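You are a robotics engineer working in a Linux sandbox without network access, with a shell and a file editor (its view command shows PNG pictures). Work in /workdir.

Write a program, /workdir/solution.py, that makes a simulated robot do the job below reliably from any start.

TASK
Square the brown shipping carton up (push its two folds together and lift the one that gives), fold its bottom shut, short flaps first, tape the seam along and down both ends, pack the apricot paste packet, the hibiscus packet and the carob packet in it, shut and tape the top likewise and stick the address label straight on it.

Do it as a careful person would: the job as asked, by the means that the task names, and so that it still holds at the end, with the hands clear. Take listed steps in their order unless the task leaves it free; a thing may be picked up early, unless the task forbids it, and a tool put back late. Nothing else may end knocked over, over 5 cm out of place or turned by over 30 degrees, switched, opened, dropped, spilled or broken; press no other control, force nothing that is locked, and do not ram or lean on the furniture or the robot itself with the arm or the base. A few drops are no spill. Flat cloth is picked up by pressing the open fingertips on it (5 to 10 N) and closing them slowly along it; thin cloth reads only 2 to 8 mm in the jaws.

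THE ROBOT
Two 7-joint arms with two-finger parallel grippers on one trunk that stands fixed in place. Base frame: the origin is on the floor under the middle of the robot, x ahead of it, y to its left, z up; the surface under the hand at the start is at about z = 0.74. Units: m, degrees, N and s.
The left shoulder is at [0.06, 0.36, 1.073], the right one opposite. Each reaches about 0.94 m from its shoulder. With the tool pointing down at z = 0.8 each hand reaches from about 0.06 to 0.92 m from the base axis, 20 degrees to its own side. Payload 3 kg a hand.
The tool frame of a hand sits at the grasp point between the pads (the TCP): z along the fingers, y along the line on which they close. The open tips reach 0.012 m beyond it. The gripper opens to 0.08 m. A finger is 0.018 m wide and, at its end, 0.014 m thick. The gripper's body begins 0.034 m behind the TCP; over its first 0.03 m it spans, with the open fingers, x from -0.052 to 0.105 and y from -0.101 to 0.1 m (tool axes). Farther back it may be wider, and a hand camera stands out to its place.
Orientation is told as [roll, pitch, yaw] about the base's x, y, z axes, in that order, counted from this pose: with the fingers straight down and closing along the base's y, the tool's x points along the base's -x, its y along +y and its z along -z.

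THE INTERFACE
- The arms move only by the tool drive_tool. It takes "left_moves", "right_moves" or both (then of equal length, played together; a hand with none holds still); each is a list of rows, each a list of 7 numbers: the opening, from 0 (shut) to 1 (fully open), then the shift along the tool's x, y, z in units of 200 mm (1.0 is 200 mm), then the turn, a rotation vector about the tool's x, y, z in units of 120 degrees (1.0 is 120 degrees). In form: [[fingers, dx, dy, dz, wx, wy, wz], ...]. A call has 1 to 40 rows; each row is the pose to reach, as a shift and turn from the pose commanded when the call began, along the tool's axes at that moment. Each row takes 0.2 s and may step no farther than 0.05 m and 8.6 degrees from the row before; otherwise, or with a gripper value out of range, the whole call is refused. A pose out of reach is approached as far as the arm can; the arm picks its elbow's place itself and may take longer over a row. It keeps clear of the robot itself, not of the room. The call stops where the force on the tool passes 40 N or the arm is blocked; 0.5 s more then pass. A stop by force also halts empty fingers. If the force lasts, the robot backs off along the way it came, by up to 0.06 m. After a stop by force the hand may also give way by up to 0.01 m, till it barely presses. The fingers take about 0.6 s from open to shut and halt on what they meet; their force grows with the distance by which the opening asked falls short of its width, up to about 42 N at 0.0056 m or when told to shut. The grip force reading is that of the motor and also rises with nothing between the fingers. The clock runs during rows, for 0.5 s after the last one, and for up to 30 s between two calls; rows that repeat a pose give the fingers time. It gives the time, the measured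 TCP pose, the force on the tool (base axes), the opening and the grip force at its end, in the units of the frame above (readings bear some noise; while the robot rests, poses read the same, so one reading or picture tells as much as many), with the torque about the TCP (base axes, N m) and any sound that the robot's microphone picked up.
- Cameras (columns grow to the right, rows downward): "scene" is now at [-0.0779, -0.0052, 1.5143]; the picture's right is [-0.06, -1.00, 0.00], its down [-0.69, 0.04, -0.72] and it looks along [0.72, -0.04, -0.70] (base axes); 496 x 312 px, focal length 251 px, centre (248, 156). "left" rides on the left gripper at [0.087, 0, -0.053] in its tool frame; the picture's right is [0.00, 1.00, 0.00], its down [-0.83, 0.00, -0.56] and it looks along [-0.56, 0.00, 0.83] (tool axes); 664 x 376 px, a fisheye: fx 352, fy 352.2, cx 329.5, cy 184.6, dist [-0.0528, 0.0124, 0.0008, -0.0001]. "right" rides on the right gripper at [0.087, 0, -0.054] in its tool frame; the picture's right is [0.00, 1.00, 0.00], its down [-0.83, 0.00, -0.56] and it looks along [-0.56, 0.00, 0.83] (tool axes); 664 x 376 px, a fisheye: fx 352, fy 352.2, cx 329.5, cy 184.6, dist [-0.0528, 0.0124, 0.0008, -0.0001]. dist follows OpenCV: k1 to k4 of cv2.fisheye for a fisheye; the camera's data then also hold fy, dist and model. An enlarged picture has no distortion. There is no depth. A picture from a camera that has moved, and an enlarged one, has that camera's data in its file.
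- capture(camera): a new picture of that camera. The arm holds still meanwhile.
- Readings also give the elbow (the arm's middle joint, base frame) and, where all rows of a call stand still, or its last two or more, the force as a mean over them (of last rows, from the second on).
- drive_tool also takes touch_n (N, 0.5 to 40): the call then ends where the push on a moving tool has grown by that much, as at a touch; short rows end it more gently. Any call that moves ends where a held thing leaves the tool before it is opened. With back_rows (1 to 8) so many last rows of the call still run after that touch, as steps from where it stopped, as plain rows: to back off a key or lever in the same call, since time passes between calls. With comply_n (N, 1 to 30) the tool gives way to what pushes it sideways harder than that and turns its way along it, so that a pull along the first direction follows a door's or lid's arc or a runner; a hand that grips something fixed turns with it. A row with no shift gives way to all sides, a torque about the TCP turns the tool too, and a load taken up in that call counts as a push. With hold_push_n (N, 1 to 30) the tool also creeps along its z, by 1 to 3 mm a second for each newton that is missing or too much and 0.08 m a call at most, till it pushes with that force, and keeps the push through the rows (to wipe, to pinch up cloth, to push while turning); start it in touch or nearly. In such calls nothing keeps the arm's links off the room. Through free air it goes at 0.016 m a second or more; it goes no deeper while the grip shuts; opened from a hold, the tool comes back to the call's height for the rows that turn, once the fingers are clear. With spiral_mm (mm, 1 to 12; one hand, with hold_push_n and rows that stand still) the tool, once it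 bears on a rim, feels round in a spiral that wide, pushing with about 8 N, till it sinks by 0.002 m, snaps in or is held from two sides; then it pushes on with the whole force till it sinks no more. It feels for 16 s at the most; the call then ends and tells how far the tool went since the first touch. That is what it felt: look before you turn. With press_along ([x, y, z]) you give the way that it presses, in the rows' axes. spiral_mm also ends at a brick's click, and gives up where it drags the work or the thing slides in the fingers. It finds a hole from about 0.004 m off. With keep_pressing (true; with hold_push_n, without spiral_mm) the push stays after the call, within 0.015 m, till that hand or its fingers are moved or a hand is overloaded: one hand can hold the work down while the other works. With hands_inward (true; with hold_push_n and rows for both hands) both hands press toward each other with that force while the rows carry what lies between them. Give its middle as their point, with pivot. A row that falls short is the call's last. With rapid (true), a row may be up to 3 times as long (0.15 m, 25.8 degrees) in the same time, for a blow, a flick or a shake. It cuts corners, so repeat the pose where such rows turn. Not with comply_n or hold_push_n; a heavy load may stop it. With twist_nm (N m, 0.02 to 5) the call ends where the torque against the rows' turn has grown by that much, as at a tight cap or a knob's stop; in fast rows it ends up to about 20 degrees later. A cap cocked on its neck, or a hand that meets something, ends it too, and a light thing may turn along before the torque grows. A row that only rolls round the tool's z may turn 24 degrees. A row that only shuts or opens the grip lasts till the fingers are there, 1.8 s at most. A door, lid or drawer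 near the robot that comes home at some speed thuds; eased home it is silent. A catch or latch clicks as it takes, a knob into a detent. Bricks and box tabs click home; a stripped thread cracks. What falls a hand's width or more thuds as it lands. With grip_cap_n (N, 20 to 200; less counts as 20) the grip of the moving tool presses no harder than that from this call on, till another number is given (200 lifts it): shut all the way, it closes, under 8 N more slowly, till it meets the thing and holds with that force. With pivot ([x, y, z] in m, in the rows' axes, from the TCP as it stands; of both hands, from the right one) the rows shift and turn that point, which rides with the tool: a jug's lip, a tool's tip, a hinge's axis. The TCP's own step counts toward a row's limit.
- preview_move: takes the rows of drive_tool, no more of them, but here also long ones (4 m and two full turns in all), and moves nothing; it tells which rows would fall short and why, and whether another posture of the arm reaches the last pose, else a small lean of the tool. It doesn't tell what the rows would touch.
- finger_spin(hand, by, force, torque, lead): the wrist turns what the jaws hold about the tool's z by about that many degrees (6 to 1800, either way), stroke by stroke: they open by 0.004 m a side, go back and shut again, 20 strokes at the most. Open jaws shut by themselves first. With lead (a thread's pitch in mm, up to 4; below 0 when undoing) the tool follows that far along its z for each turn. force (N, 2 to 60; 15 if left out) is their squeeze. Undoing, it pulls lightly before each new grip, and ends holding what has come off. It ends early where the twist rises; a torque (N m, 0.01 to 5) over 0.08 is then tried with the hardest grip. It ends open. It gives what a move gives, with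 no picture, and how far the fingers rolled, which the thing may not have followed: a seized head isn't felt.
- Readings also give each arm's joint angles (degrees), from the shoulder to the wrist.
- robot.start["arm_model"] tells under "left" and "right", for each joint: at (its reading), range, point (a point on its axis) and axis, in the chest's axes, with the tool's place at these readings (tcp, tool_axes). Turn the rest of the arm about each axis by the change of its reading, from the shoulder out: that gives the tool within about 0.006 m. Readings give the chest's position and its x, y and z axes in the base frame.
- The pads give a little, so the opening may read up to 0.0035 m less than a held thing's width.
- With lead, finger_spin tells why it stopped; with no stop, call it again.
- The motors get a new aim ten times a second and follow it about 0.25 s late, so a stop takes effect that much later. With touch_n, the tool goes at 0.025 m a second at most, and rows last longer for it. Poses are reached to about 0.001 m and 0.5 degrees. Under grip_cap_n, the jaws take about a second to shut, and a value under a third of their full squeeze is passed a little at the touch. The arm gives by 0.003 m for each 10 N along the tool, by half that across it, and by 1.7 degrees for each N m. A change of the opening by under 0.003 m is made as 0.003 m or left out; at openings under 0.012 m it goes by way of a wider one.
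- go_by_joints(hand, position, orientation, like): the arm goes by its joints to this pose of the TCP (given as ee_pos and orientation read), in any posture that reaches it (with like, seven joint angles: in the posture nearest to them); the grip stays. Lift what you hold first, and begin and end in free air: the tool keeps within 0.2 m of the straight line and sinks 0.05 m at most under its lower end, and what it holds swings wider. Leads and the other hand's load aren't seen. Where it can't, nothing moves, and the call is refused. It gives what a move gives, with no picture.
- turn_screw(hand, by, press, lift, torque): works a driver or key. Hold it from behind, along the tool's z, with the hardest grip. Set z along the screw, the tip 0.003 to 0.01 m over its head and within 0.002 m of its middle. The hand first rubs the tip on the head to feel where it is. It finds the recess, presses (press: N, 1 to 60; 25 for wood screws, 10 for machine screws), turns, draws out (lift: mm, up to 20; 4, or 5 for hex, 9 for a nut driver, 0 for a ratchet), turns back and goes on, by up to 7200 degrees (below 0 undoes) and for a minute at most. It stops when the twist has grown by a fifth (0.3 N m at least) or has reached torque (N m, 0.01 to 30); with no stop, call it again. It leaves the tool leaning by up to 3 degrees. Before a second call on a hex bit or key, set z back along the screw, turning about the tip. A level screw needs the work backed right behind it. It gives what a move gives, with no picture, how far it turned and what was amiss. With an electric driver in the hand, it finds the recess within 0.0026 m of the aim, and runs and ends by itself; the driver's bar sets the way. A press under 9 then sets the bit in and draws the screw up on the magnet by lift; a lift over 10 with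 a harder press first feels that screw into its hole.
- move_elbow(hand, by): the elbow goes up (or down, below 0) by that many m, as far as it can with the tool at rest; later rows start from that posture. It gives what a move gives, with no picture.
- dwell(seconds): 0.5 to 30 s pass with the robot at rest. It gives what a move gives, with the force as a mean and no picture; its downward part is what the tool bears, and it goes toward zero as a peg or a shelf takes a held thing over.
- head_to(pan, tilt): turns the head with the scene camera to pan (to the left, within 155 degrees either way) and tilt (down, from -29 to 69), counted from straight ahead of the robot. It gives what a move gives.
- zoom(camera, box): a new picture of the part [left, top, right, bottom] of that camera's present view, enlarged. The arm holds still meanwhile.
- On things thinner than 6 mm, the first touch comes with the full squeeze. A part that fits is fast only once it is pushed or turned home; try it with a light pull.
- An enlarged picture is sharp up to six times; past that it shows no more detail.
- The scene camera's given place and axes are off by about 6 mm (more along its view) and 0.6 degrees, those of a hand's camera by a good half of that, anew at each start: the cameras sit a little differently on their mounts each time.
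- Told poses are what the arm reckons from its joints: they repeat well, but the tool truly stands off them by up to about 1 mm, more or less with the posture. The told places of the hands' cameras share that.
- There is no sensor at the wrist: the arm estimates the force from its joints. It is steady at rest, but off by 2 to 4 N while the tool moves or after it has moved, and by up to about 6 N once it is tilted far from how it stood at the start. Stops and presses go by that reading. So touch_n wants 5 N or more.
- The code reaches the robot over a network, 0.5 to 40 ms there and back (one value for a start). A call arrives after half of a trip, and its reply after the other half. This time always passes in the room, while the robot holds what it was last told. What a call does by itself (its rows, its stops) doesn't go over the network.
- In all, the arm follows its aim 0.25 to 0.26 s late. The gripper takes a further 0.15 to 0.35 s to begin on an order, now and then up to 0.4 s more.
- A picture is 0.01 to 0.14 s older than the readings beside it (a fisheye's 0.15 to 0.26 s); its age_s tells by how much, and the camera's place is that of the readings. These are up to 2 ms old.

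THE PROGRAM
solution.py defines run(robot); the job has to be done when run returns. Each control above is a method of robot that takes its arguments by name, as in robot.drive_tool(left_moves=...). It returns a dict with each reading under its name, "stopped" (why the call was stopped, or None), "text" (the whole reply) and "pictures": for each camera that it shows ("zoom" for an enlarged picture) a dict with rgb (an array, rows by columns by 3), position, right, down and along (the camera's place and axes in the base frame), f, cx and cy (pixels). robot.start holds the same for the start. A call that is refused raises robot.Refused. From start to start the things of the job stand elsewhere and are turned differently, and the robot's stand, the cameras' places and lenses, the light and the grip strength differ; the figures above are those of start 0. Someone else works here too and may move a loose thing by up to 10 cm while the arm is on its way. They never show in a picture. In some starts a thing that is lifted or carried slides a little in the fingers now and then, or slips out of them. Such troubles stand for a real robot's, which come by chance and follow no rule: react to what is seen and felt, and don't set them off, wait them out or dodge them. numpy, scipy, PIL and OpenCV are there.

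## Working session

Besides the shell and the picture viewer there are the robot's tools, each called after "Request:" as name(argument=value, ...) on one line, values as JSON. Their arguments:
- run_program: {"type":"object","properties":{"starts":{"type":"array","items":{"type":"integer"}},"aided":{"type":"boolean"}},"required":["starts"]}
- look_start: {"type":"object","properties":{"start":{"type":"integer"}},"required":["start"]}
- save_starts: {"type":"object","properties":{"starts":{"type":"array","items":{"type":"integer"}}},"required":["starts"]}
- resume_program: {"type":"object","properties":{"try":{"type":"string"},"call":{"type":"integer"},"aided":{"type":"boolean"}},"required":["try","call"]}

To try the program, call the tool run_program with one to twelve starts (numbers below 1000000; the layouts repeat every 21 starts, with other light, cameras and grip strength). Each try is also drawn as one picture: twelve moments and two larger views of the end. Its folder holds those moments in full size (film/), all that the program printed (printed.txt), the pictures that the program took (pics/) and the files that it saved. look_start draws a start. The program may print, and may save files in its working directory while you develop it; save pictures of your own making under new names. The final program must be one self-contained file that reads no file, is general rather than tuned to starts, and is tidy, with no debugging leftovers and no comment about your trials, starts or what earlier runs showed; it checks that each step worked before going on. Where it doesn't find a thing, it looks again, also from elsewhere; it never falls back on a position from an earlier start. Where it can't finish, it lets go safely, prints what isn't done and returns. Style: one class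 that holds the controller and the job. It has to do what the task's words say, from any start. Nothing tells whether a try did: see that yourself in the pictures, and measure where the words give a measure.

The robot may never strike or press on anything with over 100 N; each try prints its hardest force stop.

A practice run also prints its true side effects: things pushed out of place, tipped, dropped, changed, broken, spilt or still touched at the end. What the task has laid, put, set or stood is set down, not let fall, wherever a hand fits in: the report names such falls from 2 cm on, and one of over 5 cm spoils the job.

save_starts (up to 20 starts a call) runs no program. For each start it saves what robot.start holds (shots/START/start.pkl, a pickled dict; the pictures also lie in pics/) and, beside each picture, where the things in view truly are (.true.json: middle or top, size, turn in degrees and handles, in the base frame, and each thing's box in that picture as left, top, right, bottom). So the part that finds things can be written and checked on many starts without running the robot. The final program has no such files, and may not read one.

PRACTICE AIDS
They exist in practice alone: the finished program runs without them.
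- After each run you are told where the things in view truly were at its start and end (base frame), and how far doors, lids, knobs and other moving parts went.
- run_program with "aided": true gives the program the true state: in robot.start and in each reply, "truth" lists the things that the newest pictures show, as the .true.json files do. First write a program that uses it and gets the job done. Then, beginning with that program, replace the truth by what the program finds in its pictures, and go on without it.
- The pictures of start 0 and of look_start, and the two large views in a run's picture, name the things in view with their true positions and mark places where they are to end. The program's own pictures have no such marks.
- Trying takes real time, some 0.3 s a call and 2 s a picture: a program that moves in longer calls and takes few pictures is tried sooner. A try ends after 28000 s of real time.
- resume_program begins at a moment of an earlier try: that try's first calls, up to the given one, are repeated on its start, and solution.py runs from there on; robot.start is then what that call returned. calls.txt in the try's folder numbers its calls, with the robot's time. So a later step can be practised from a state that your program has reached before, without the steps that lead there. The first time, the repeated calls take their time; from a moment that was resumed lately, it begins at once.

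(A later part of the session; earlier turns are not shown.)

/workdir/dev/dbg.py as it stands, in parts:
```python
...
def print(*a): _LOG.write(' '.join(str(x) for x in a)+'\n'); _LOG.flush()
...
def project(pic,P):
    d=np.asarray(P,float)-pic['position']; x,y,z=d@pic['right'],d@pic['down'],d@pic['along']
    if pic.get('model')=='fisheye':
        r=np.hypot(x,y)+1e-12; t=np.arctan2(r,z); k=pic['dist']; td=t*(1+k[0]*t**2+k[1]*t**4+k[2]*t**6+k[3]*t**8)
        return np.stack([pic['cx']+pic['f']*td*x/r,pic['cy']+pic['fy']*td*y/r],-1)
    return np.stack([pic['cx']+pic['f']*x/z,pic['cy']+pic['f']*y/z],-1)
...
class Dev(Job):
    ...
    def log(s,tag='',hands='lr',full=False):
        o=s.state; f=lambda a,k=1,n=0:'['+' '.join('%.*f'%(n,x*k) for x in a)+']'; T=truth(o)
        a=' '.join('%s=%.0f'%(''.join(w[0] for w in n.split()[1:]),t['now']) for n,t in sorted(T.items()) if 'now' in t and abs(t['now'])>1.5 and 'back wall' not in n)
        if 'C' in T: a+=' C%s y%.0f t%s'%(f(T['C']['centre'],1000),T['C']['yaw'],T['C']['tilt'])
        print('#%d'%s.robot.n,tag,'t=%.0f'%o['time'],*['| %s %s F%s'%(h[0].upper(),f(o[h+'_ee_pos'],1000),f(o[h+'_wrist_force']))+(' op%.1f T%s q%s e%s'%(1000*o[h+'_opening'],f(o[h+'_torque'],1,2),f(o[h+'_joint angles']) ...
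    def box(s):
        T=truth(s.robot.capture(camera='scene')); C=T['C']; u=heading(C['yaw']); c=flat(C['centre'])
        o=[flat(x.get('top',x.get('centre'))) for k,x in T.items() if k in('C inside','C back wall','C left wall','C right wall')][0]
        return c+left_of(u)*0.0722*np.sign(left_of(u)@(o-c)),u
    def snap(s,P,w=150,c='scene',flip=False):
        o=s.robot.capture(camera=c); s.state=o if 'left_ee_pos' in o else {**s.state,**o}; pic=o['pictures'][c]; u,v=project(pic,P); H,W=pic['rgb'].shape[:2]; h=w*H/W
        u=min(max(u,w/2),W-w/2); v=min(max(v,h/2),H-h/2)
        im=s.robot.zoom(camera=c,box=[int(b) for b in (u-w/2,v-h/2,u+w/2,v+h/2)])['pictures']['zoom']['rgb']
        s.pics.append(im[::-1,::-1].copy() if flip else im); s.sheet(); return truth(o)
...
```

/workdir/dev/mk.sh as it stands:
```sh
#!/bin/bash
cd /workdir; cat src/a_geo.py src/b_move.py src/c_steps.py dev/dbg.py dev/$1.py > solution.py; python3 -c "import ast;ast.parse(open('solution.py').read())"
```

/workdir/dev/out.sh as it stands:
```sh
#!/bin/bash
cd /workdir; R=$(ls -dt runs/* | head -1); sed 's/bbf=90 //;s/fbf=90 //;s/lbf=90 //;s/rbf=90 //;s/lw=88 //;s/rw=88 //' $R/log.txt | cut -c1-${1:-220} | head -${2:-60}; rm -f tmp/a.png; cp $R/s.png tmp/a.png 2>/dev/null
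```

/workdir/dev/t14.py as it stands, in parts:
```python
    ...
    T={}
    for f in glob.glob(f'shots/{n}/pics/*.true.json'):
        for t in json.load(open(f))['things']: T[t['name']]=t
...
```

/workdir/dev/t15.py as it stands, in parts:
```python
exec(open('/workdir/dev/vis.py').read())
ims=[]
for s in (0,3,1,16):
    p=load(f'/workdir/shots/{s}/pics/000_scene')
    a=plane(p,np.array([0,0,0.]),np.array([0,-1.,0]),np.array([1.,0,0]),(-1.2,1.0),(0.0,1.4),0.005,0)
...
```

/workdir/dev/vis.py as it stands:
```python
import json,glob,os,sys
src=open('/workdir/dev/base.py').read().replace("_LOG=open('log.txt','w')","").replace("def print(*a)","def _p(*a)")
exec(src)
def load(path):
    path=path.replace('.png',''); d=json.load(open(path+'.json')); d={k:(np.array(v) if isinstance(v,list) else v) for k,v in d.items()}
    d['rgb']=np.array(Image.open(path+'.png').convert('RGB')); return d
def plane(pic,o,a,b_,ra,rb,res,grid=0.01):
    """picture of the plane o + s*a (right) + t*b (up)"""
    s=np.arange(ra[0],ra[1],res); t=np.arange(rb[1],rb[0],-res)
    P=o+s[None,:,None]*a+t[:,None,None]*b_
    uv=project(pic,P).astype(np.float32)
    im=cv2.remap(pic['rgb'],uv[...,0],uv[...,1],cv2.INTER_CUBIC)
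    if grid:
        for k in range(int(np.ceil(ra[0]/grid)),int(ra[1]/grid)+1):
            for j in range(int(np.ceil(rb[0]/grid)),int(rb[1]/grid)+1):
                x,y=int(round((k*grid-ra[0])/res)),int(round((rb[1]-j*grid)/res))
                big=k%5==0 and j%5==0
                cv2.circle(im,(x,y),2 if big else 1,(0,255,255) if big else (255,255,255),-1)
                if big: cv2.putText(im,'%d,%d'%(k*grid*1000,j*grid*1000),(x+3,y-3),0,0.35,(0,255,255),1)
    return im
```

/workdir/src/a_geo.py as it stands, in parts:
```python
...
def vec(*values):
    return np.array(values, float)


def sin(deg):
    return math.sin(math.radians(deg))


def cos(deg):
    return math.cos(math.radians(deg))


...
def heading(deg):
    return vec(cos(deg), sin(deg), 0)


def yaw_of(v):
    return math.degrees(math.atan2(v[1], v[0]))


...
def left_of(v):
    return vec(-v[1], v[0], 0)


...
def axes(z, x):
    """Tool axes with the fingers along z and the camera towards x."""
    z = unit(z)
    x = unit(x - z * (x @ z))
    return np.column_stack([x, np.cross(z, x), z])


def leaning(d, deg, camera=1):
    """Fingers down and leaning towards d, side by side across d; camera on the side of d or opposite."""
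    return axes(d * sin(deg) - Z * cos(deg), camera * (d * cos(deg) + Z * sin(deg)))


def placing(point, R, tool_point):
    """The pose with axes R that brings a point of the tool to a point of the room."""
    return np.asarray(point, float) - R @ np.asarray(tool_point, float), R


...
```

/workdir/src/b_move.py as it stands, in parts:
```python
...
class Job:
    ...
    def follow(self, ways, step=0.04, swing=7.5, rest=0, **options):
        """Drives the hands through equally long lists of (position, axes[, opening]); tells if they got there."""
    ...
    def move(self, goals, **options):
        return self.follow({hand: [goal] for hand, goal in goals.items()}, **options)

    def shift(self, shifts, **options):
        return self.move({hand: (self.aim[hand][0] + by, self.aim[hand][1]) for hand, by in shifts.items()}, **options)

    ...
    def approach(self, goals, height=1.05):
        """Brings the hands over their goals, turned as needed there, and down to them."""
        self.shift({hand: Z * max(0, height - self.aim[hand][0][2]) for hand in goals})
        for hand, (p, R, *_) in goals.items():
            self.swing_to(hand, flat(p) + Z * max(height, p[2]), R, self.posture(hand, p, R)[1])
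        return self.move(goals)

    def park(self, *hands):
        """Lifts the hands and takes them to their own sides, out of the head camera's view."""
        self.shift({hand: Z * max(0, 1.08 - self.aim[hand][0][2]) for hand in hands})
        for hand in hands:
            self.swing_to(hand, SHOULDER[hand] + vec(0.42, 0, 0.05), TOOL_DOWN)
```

View /workdir/tmp/a.png

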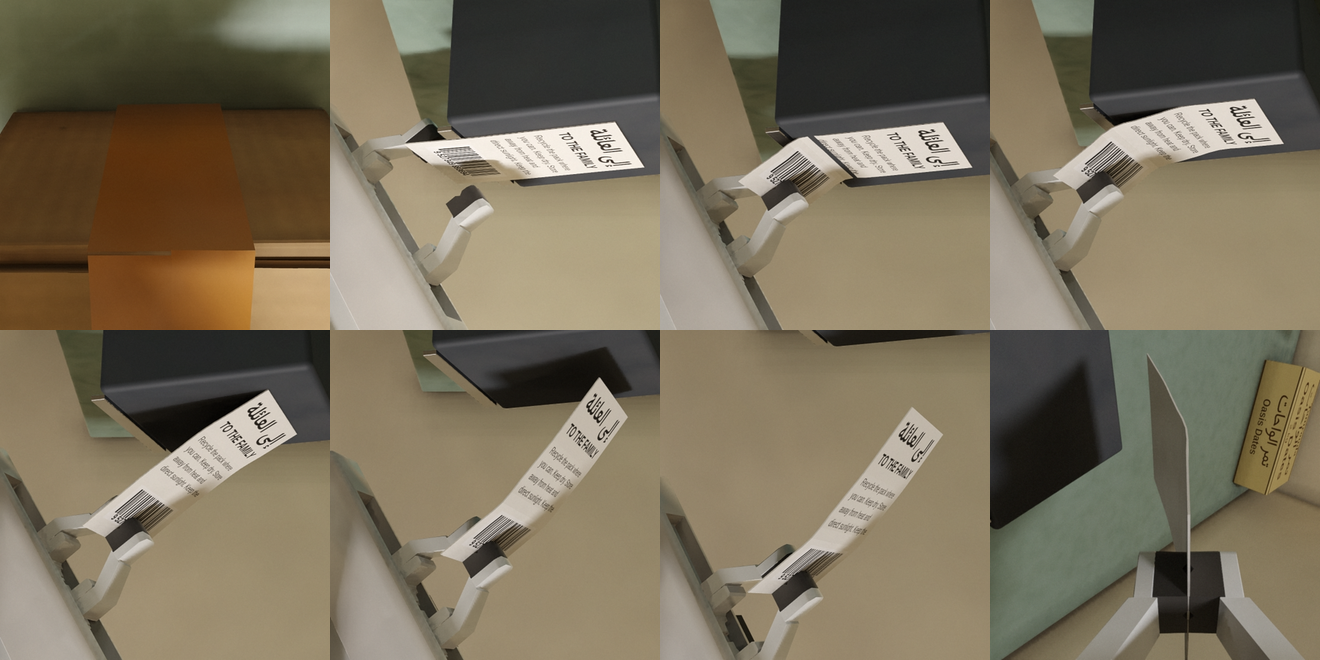

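```bash
cd /workdir; cat >> src/c_steps.py <<'E'

    def label(self, middle, d, centre, t, top):
        third = 0.038

        def pinch(bend, d, lean):
            return placing(bend, axes(d * sin(lean) - Z * cos(lean), left_of(d)), (0, 0, 0.033))

        def laying(slope):
            edge = place + 1.5 * third * t
            return pinch(edge + (2 * third + 0.001 * (1 - slope / 45)) * (Z * sin(slope) - t * cos(slope)), t, 45 + slope / 3)

        bend, place = middle - d * third / 2, centre - 0.004 * t - 0.028 * left_of(t) + top * Z
        self.approach({"right": (*pinch(bend - 0.04 * d, d, 55), 0.8)}, 0.98)
        self.move({"right": pinch(bend, d, 55)}, step=0.008)
        self.move({"right": (*pinch(bend, d, 55), 0)}, rest=5, grip_cap_n=200)
        self.log("shut", "r", True)
        self.follow({"right": [pinch(bend + f * d + h * Z, d, 55) for f, h in ((0.002, 0.015), (0.012, 0.04), (0.03, 0.075), (0.02, 0.13))]}, step=0.005)
        p, R = laying(45)
        self.follow({"right": [(p + 0.05 * Z, R), (p + 0.008 * Z, R)]}, step=0.015)
        self.see(place)
        self.follow({"right": [laying(slope) for slope in (45, 36, 27)]}, step=0.003)
        self.see(place)
        self.follow({"right": [laying(slope) for slope in (18, 9, 0)]}, step=0.003)
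        self.log("laid", "r", True)
        self.shift({"right": -0.002 * Z}, step=0.002)
        self.log("laid", "r", True)
        self.see(place)
        p, R = self.aim["right"]
        self.move({"right": (p + 0.003 * Z, R, 0.16)}, rest=3)
        self.see(place)
        self.shift({"right": -0.025 * R[:, 2]}, step=0.003)
        self.see(place)
        self.shift({"right": 0.06 * Z}, step=0.01)
        self.see(place)
        R = leaning(t, 0, -1)
        self.approach({"right": (place + 0.06 * Z + 0.045 * t, R, 0.45)}, 0.95)
        for s in (0.045, 0.02, 0, -0.025, -0.047):
            self.follow({"right": [placing(place + s * t + h * Z, R, (0, 0, 0.012)) for h in ((0.04,) if s < -0.01 else ()) + (0.01, -0.003)]}, step=0.006)
            self.log("dab", "r")
            self.shift({"right": 0.015 * Z})
        self.park("right")
        self.see(place)
E
cat > dev/f11.py <<'E'
def run(robot):
    j=Dev(robot); j.robot.n=419; j.jaws={'left':0.7,'right':1}; j.walls=[(vec(0,0.535,0),-Y),(vec(0,-0.71,0),Y)]; top=0.845
    c,u=j.box(); t=u*np.sign(u[0]); print(c,yaw_of(t))
    j.approach({'left':(vec(0.62,0.28,0.92),leaning(-Y,25,-1),1)},1.0)
    j.approach({'left':(vec(0.62,0.22,0.9),leaning(-Y,35,-1),1)},0.9)
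    def see(P): x=j.snap(P+0.02*Z,170,'left',True).get('address label'); print(x and (x['centre'],x['yaw'],x['tilt'],x['foot_top_z']))
    j.see=see
    j.label(vec(0.637,-0.451,0.815),heading(17),c,t,top); j.park('left'); j.snap(c+top*Z,90)
E
dev/mk.sh f11
```

```text
(no output)
```

Request:
resume_program(try="039_start0", call=419, aided=true)

```text
start 0: the program ran to its end; ended at 831 s after 57 calls; force stops 0; side effects: none; picture: runs/041_start0/film.png
truly, at the start (base frame, m): brown shipping carton middle [0.688, 0.038, 0.742], turned -85.0 degrees; apricot paste packet middle [0.73, 0.441, 0.759], turned -1.0 degrees; brown shipping carton inside top [0.643, 0.034, 0.813], turned -85.0 degrees; hibiscus packet middle [0.729, 0.356, 0.764], turned -1.0 degrees; carob packet middle [0.727, 0.271, 0.762], turned -1.0 degrees; address label middle [0.637, -0.451, 0.815], turned -73.0 degrees; brown shipping carton back wall middle [0.7, -0.102, 0.751], turned to 178.0 degrees (shut 90.0, open 0.0); brown shipping carton back bottom flap middle [0.614, -0.109, 0.751], turned to 0.0 degrees (shut 90.0, open 0.0); brown shipping carton back top flap middle [0.786, -0.094, 0.751], turned to 0.0 degrees (shut 90.0, open 0.0); packet tray middle [0.729, 0.356, 0.746], turned -91.0 degrees; brown shipping carton front bottom flap middle [0.602, 0.03, 0.742], turned to 0.0 degrees (shut 90.0, open 0.0); brown shipping carton left wall middle [0.685, 0.073, 0.748], turned to 2.0 degrees (shut 90.0, open 0.0); brown shipping carton front top flap middle [0.774, 0.045, 0.742], turned to 0.0 degrees (shut 90.0, open 0.0); brown shipping carton left bottom flap middle [0.603, 0.066, 0.748], turned to 0.0 degrees (shut 90.0, open 0.0);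 label feeder middle [0.662, -0.443, 0.777], turned -73.0 degrees; brown shipping carton left top flap middle [0.767, 0.08, 0.748], turned to 0.0 degrees (shut 90.0, open 0.0)
truly, at the end (base frame, m): brown shipping carton middle [0.711, -0.089, 0.792], turned -154.0 degrees; address label middle [0.685, -0.053, 0.845], turned -64.0 degrees; label feeder middle [0.662, -0.443, 0.777], turned -73.0 degrees; brown shipping carton right top flap middle [0.615, -0.056, 0.839], turned to 90.0 degrees (shut 90.0, open 0.0)
truly, parts that move: brown shipping carton back wall turns from 90 (shut) to 0 (open) degrees: 178 at the start, 90.8 to 178 on the way, 90.8 at the end; brown shipping carton back bottom flap turns from 90 (shut) to 0 (open) degrees: 0 at the start, 0 to 90 on the way, 90 at the end; brown shipping carton back top flap turns from 90 (shut) to 0 (open) degrees: 0 at the start, 0 to 90.3 on the way, 90.2 at the end; brown shipping carton front bottom flap turns from 90 (shut) to 0 (open) degrees: 0 at the start, 0 to 0 on the way, 0 at the end; brown shipping carton left wall turns from 90 (shut) to 0 (open) degrees: 2 at the start, 2 to 89.2 on the way, 89.2 at the end; brown shipping carton front top flap turns from 90 (shut) to 0 (open) degrees: 0 at the start, 0 to 90.3 on the way, 90.3 at the end; brown shipping carton left bottom flap turns from 90 (shut) to 0 (open) degrees: 0 at the start, 0 to 0 on the way, 0 at the end; brown shipping carton left top flap turns from 90 (shut) to 0 (open) degrees: 0 at the start, 0 to 90 on the way, 90 at the end
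```

```bash
cd /workdir; dev/out.sh 120
```

```text
[ 0.6793496  -0.02610707  0.        ] 25.999999999999993
#433 shut t=769 | R [592 -464 834] F[0 -1 -0] op0.3 T[0.51 -0.13 0.06] q[-2 22 -13 136 133 40 -65] e[25 -38 134] | btf=9
([0.699, -0.046, 0.89], -63.0, 42, [0.854, 0.926])
([0.693, -0.05, 0.874], -63.0, 31, [0.845, 0.903])
#441 laid t=788 | R [647 -70 869] F[-1 -1 -1] op0.3 T[0.68 0.11 0.07] q[51 34 -21 107 143 5 -40] e[24 -19 129] | btf=90 
#442 laid t=789 | R [647 -71 868] F[-1 -2 2] op0.3 T[0.68 -0.03 0.14] q[51 35 -21 107 144 6 -40] e[24 -19 129] | btf=90 
([0.69, -0.051, 0.858], -63.0, 0, [0.845, 0.872])
([0.688, -0.052, 0.857], -64.0, 5, [0.845, 0.869])
([0.685, -0.053, 0.845], -64.0, 0, [0.845, 0.845])
([0.685, -0.053, 0.845], -64.0, 0, [0.845, 0.845])
#459 dab t=807 | R [728 -33 857] F[-5 -3 8] | btf=90 ftf=90 ltf=90 lw=89 rtf=90 rw=89 C[711 -89 792] y-154 t90
#461 dab t=810 | R [706 -44 857] F[-3 -2 7] | btf=90 ftf=90 ltf=90 lw=89 rtf=90 rw=89 C[711 -89 792] y-154 t90
#463 dab t=812 | R [688 -53 858] F[-4 -2 6] | btf=90 ftf=90 ltf=90 lw=89 rtf=90 rw=89 C[711 -89 792] y-154 t90
#465 dab t=817 | R [666 -63 857] F[-4 -2 8] | btf=90 ftf=90 ltf=90 lw=89 rtf=90 rw=89 C[711 -89 792] y-154 t90
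#467 dab t=821 | R [646 -74 857] F[-4 -3 8] | btf=90 ftf=90 ltf=90 lw=89 rtf=90 rw=89 C[711 -89 792] y-154 t90
([0.685, -0.053, 0.845], -64.0, 0, [0.845, 0.845])
```

View /workdir/tmp/a.png

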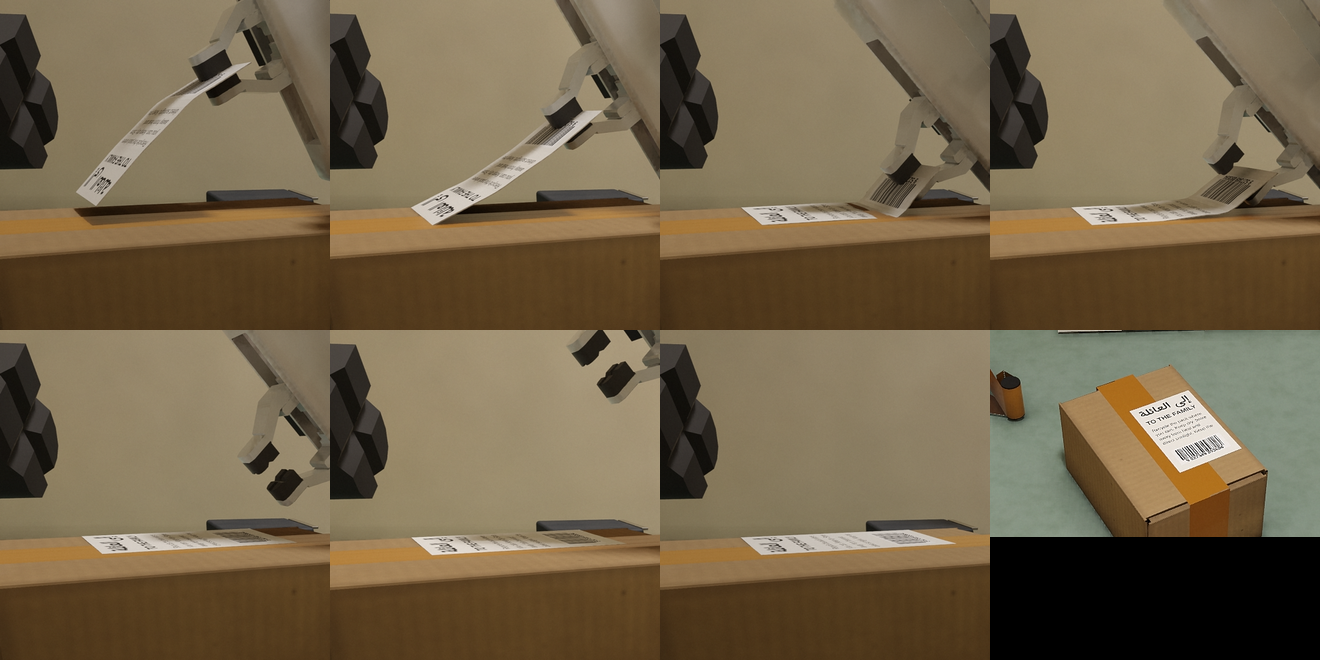

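```bash
cd /workdir; cat > dev/v0.py <<'E'
exec(open('/workdir/dev/vis.py').read())
def things(path):
    d=json.load(open(path+'.true.json')); d=d if isinstance(d,list) else d['things']
    return {t['name'].replace('brown shipping carton','C').strip():t for t in d}
STARTS=sorted(int(s) for s in os.listdir('/workdir/shots'))
def alltruth(s):
    T={}
    for c in ('scene','left','right'): T.update(things(f'/workdir/shots/{s}/pics/000_{c}'))
    return T
E
cat > dev/v1.py <<'E'
exec(open('/workdir/dev/v0.py').read())
import matplotlib; matplotlib.use('Agg')
E
python3 -c "import matplotlib" ; python3 - <<'E'
exec(open('/workdir/dev/v0.py').read())
ims=[]
for s in STARTS[:24]:
    T=alltruth(s); p=load(f'/workdir/shots/{s}/pics/000_scene'); c=project(p,T['C']['centre']).astype(int)
    im=np.pad(p['rgb'],((100,100),(100,100),(0,0)))[c[1]+100-62:c[1]+100+43,c[0]+100-145:c[0]+100+155].copy(); cv2.putText(im,str(s),(2,12),0,0.45,(0,255,255),1); ims.append(im)
Image.fromarray(np.vstack([np.hstack(ims[k:k+4]) for k in range(0,24,4)])).save('tmp/a.png')
E
```

```text
Traceback (most recent call last):
  File "<string>", line 1, in <module>
    import matplotlib
ModuleNotFoundError: No module named 'matplotlib'
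```

View /workdir/tmp/a.png

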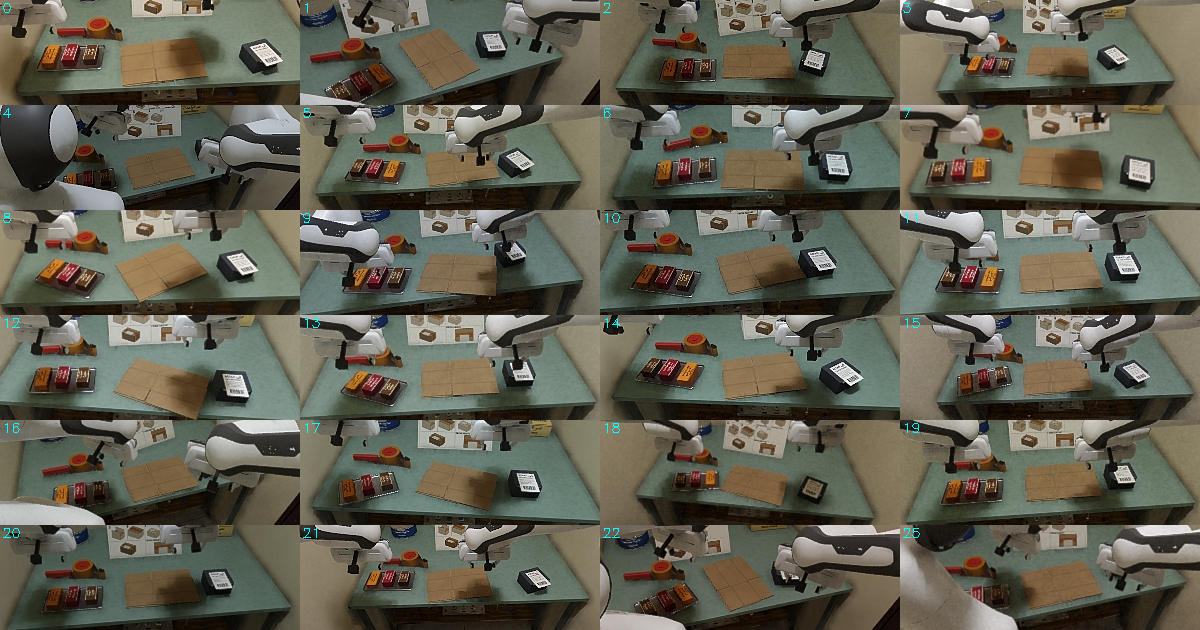

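```bash
cd /workdir; ls; ls dev src; wc -l src/*.py dev/*.py; cat src/a_geo.py
```

```text
dev
pics
runs
shots
solution.py
src
start0
tmp
dev:
base.py
dbg.py
e1.py
e2.py
e3.py
e4.py
e5.py
e6.py
e7.py
e8.py
e9.py
f1.py
f10.py
f11.py
f2.py
f3.py
f4.py
f5.py
f6.py
f7.py
f8.py
f9.py
kin.py
last.sh
lay.py
mk.sh
model.py
mont.py
out.sh
t1.py
t10.py
t11.py
t12.py
t13.py
t14.py
t15.py
t2.py
t3.py
t4.py
t5.py
t6.py
t7.py
t8.py
t9.py
v0.py
v1.py
vis.py

src:
a_geo.py
b_move.py
c_steps.py
  155 src/a_geo.py
  117 src/b_move.py
  310 src/c_steps.py
  106 dev/base.py
   50 dev/dbg.py
   17 dev/e1.py
   31 dev/e2.py
   23 dev/e3.py
   14 dev/e4.py
   33 dev/e5.py
   17 dev/e6.py
   21 dev/e7.py
   18 dev/e8.py
   13 dev/e9.py
   18 dev/f1.py
   16 dev/f10.py
    8 dev/f11.py
   13 dev/f2.py
   12 dev/f3.py
   25 dev/f4.py
   22 dev/f5.py
   10 dev/f6.py
   13 dev/f7.py
   11 dev/f8.py
    7 dev/f9.py
   34 dev/kin.py
   18 dev/lay.py
   14 dev/model.py
   12 dev/mont.py
   15 dev/t1.py
   14 dev/t10.py
   15 dev/t11.py
   16 dev/t12.py
    8 dev/t13.py
   23 dev/t14.py
   12 dev/t15.py
   20 dev/t2.py
    6 dev/t3.py
   16 dev/t4.py
   20 dev/t5.py
   22 dev/t6.py
   11 dev/t7.py
    9 dev/t8.py
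   21 dev/t9.py
    9 dev/v0.py
    2 dev/v1.py
   20 dev/vis.py
 1417 total
import math

import cv2
import numpy as np
from scipy.optimize import least_squares
from scipy.spatial.transform import Rotation

X, Y, Z = np.eye(3)
TOOL_DOWN = np.diag([-1.0, 1.0, -1.0])
HANDS = ("left", "right")
SHOULDER = {"left": np.array([0.06, 0.36, 1.073]), "right": np.array([0.06, -0.36, 1.073])}
MIRROR = {"left": np.array([1.0, 1, 1]), "right": np.array([1.0, -1, 1])}
JOINT_LOW = np.array([-164.0, -99, -164, 30, -164, -33, -209])
JOINT_HIGH = np.array([164.0, 99, 164, 174, 164, 179, 119])


def vec(*values):
    return np.array(values, float)


def sin(deg):
    return math.sin(math.radians(deg))


def cos(deg):
    return math.cos(math.radians(deg))


def unit(v):
    return np.asarray(v, float) / np.linalg.norm(v)


def heading(deg):
    return vec(cos(deg), sin(deg), 0)


def yaw_of(v):
    return math.degrees(math.atan2(v[1], v[0]))


def wrap(deg, period=360):
    return (deg + period / 2) % period - period / 2


def left_of(v):
    return vec(-v[1], v[0], 0)


def flat(v):
    return vec(v[0], v[1], 0)


def turn(axis, deg):
    return cv2.Rodrigues(unit(axis) * math.radians(deg))[0]


def axes(z, x):
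    """Tool axes with the fingers along z and the camera towards x."""
    z = unit(z)
    x = unit(x - z * (x @ z))
    return np.column_stack([x, np.cross(z, x), z])


def leaning(d, deg, camera=1):
    """Fingers down and leaning towards d, side by side across d; camera on the side of d or opposite."""
    return axes(d * sin(deg) - Z * cos(deg), camera * (d * cos(deg) + Z * sin(deg)))


def placing(point, R, tool_point):
    """The pose with axes R that brings a point of the tool to a point of the room."""
    return np.asarray(point, float) - R @ np.asarray(tool_point, float), R


def beads(a, b, count, radius):
    return np.column_stack([np.linspace(a, b, count), np.full(count, radius)])


HAND = np.vstack([beads((0, -0.077, -0.06), (0, 0.077, -0.06), 5, 0.03), beads((0, 0, -0.11), (0, 0, -0.25), 4, 0.05),
                  beads((0.04, 0, -0.07), (0.087, 0, -0.055), 2, 0.022), beads((0, -0.035, -0.015), (0, 0.035, -0.015), 2, 0.022),
                  (-0.04, 0, -0.057, 0.02)])


def links(q):
    """Axes of the left arm's upper arm, forearm and its bowed end, and the places of its elbow and wrist."""
    upper = turn(Z, -q[0]) @ turn(Y, q[1]) @ turn(Z, -q[2])
    lower = upper @ turn(Y, q[3])
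    elbow = SHOULDER["left"] + upper @ vec(0.0825, 0, 0.316)
    return upper, lower, lower @ turn(Z, -q[4]), elbow, elbow + lower @ vec(-0.0825, 0, 0.384)


def forward(hand, q):
    """The tool pose at the given joint angles."""
    bow, wrist = links(q)[2::2]
    flange, mirror = bow @ turn(Y, q[5]), MIRROR[hand]
    return (wrist + flange @ vec(-0.088, 0, 0.207)) * mirror, mirror[:, None] * (flange @ turn(Z, -q[6])) * mirror


def postures(hand, p, R):
    """All joint solutions of a tool pose, sampled along the last joint: angles, elbow tilts, elbows, wrists."""
    mirror = MIRROR[hand]
    p, R, shoulder = p * mirror, mirror[:, None] * R * mirror, SHOULDER["left"]
    q7 = np.radians(np.tile(np.arange(JOINT_LOW[6] + 2, JOINT_HIGH[6], 2.0), 2))
    branch = np.repeat([1.0, -1.0], len(q7) // 2)
    x6, z6 = np.outer(np.cos(q7), R[:, 0]) + np.outer(np.sin(q7), R[:, 1]), R[:, 2]
    d = p - 0.207 * z6 + 0.088 * x6 - shoulder
    upper, lower = math.hypot(0.316, 0.0825), math.hypot(0.384, 0.0825)
    crank = math.atan2(0.0825, 0.316)
    with np.errstate(invalid="ignore", divide="ignore"):
        q4 = np.arccos(((d * d).sum(1) - upper ** 2 - lower ** 2) / (2 * upper * lower))
        q4 += crank + math.atan2(0.0825, 0.384)
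        dx, dz = upper * np.sin(crank - q4) - 0.0825, upper * np.cos(crank - q4) + 0.384
        along, side = d @ z6, (d * x6).sum(1)
        q6 = branch * np.arccos(dz / np.hypot(along, side)) - np.arctan2(side, along)
        c6, s6, c4, s4 = (f(a)[:, None] for a in (q6, q4) for f in (np.cos, np.sin))
        z4, x5 = c6 * z6 - s6 * x6, c6 * x6 + s6 * z6
        x4 = (d - dz[:, None] * z4) / dx[:, None]
        y4 = np.cross(z4, x4)
        q5 = np.arctan2(-(x5 * y4).sum(1), (x5 * x4).sum(1))
        z3, x3 = c4 * z4 - s4 * x4, c4 * x4 + s4 * z4
        sign = np.where(y4[:, 1] * z3[:, 0] - y4[:, 0] * z3[:, 1] < 0, -1.0, 1.0)
        q2, q1 = sign * np.arccos(z3[:, 2]), np.arctan2(-sign * z3[:, 1], sign * z3[:, 0])
        y2 = np.column_stack([np.sin(q1), np.cos(q1), 0 * q1])
        q3 = np.arctan2(-(x3 * y2).sum(1), (x3 * np.cross(y2, z3)).sum(1))
        q = np.degrees(np.column_stack([q1, q2, q3, q4, q5, q6, q7]))
        q[:, 5] = wrap(q[:, 5] - 73) + 73
        ok = ((q > JOINT_LOW) & (q < JOINT_HIGH)).all(1)
        elbow = shoulder + 0.316 * z3 + 0.0825 * x3
        level = np.cross(Z, d)
        tilt = np.degrees(np.arccos(np.clip((y4 * level).sum(1) / np.linalg.norm(level, axis=1), -1, 1)))
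    return q[ok], tilt[ok], elbow[ok] * mirror, (d + shoulder)[ok] * mirror


def strains(q, tilt):
    """How awkward postures are: elbow swung out, joints near their ends, arm stretched, wrist straight."""
    room = np.minimum(q - JOINT_LOW, JOINT_HIGH - q)
    return ((tilt / 45) ** 2 + (np.clip(1 - room / vec(20, 20, 20, 25, 20, 20, 25), 0, 1) ** 2).sum(1) * 2
            + np.clip(1 - q[:, 5] / 25, 0, 2) ** 2 + (q[:, 0] / 150) ** 2 + (q[:, 2] / 90) ** 2)


def spheres(hand, q):
    """The arm and its hand at the given joint angles, as rows of x, y, z, radius."""
    upper, lower, bow, elbow, wrist = links(q)
    inner = -bow[:, 1]
    arm = np.vstack([beads(SHOULDER["left"], elbow, 4, 0.07), beads(elbow - 0.06 * upper[:, 1], elbow + 0.06 * upper[:, 1], 2, 0.057),
                     beads(elbow, wrist - 0.24 * lower[:, 2], 3, 0.06), beads(wrist, wrist + 0.08 * inner, 2, 0.052),
                     beads(wrist - 0.18 * lower[:, 2] + 0.05 * inner, wrist - 0.05 * lower[:, 2] + 0.09 * inner, 3, 0.037)])
    return np.vstack([arm * (*MIRROR[hand], 1), carried(HAND, *forward(hand, q))])


def carried(balls, p, R):
    return np.column_stack([p + balls[:, :3] @ R.T, balls[:, 3]])


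def gap(a, b):
    return (np.linalg.norm(a[:, None, :3] - b[:, :3], axis=2) - a[:, 3:] - b[:, 3]).min()
```

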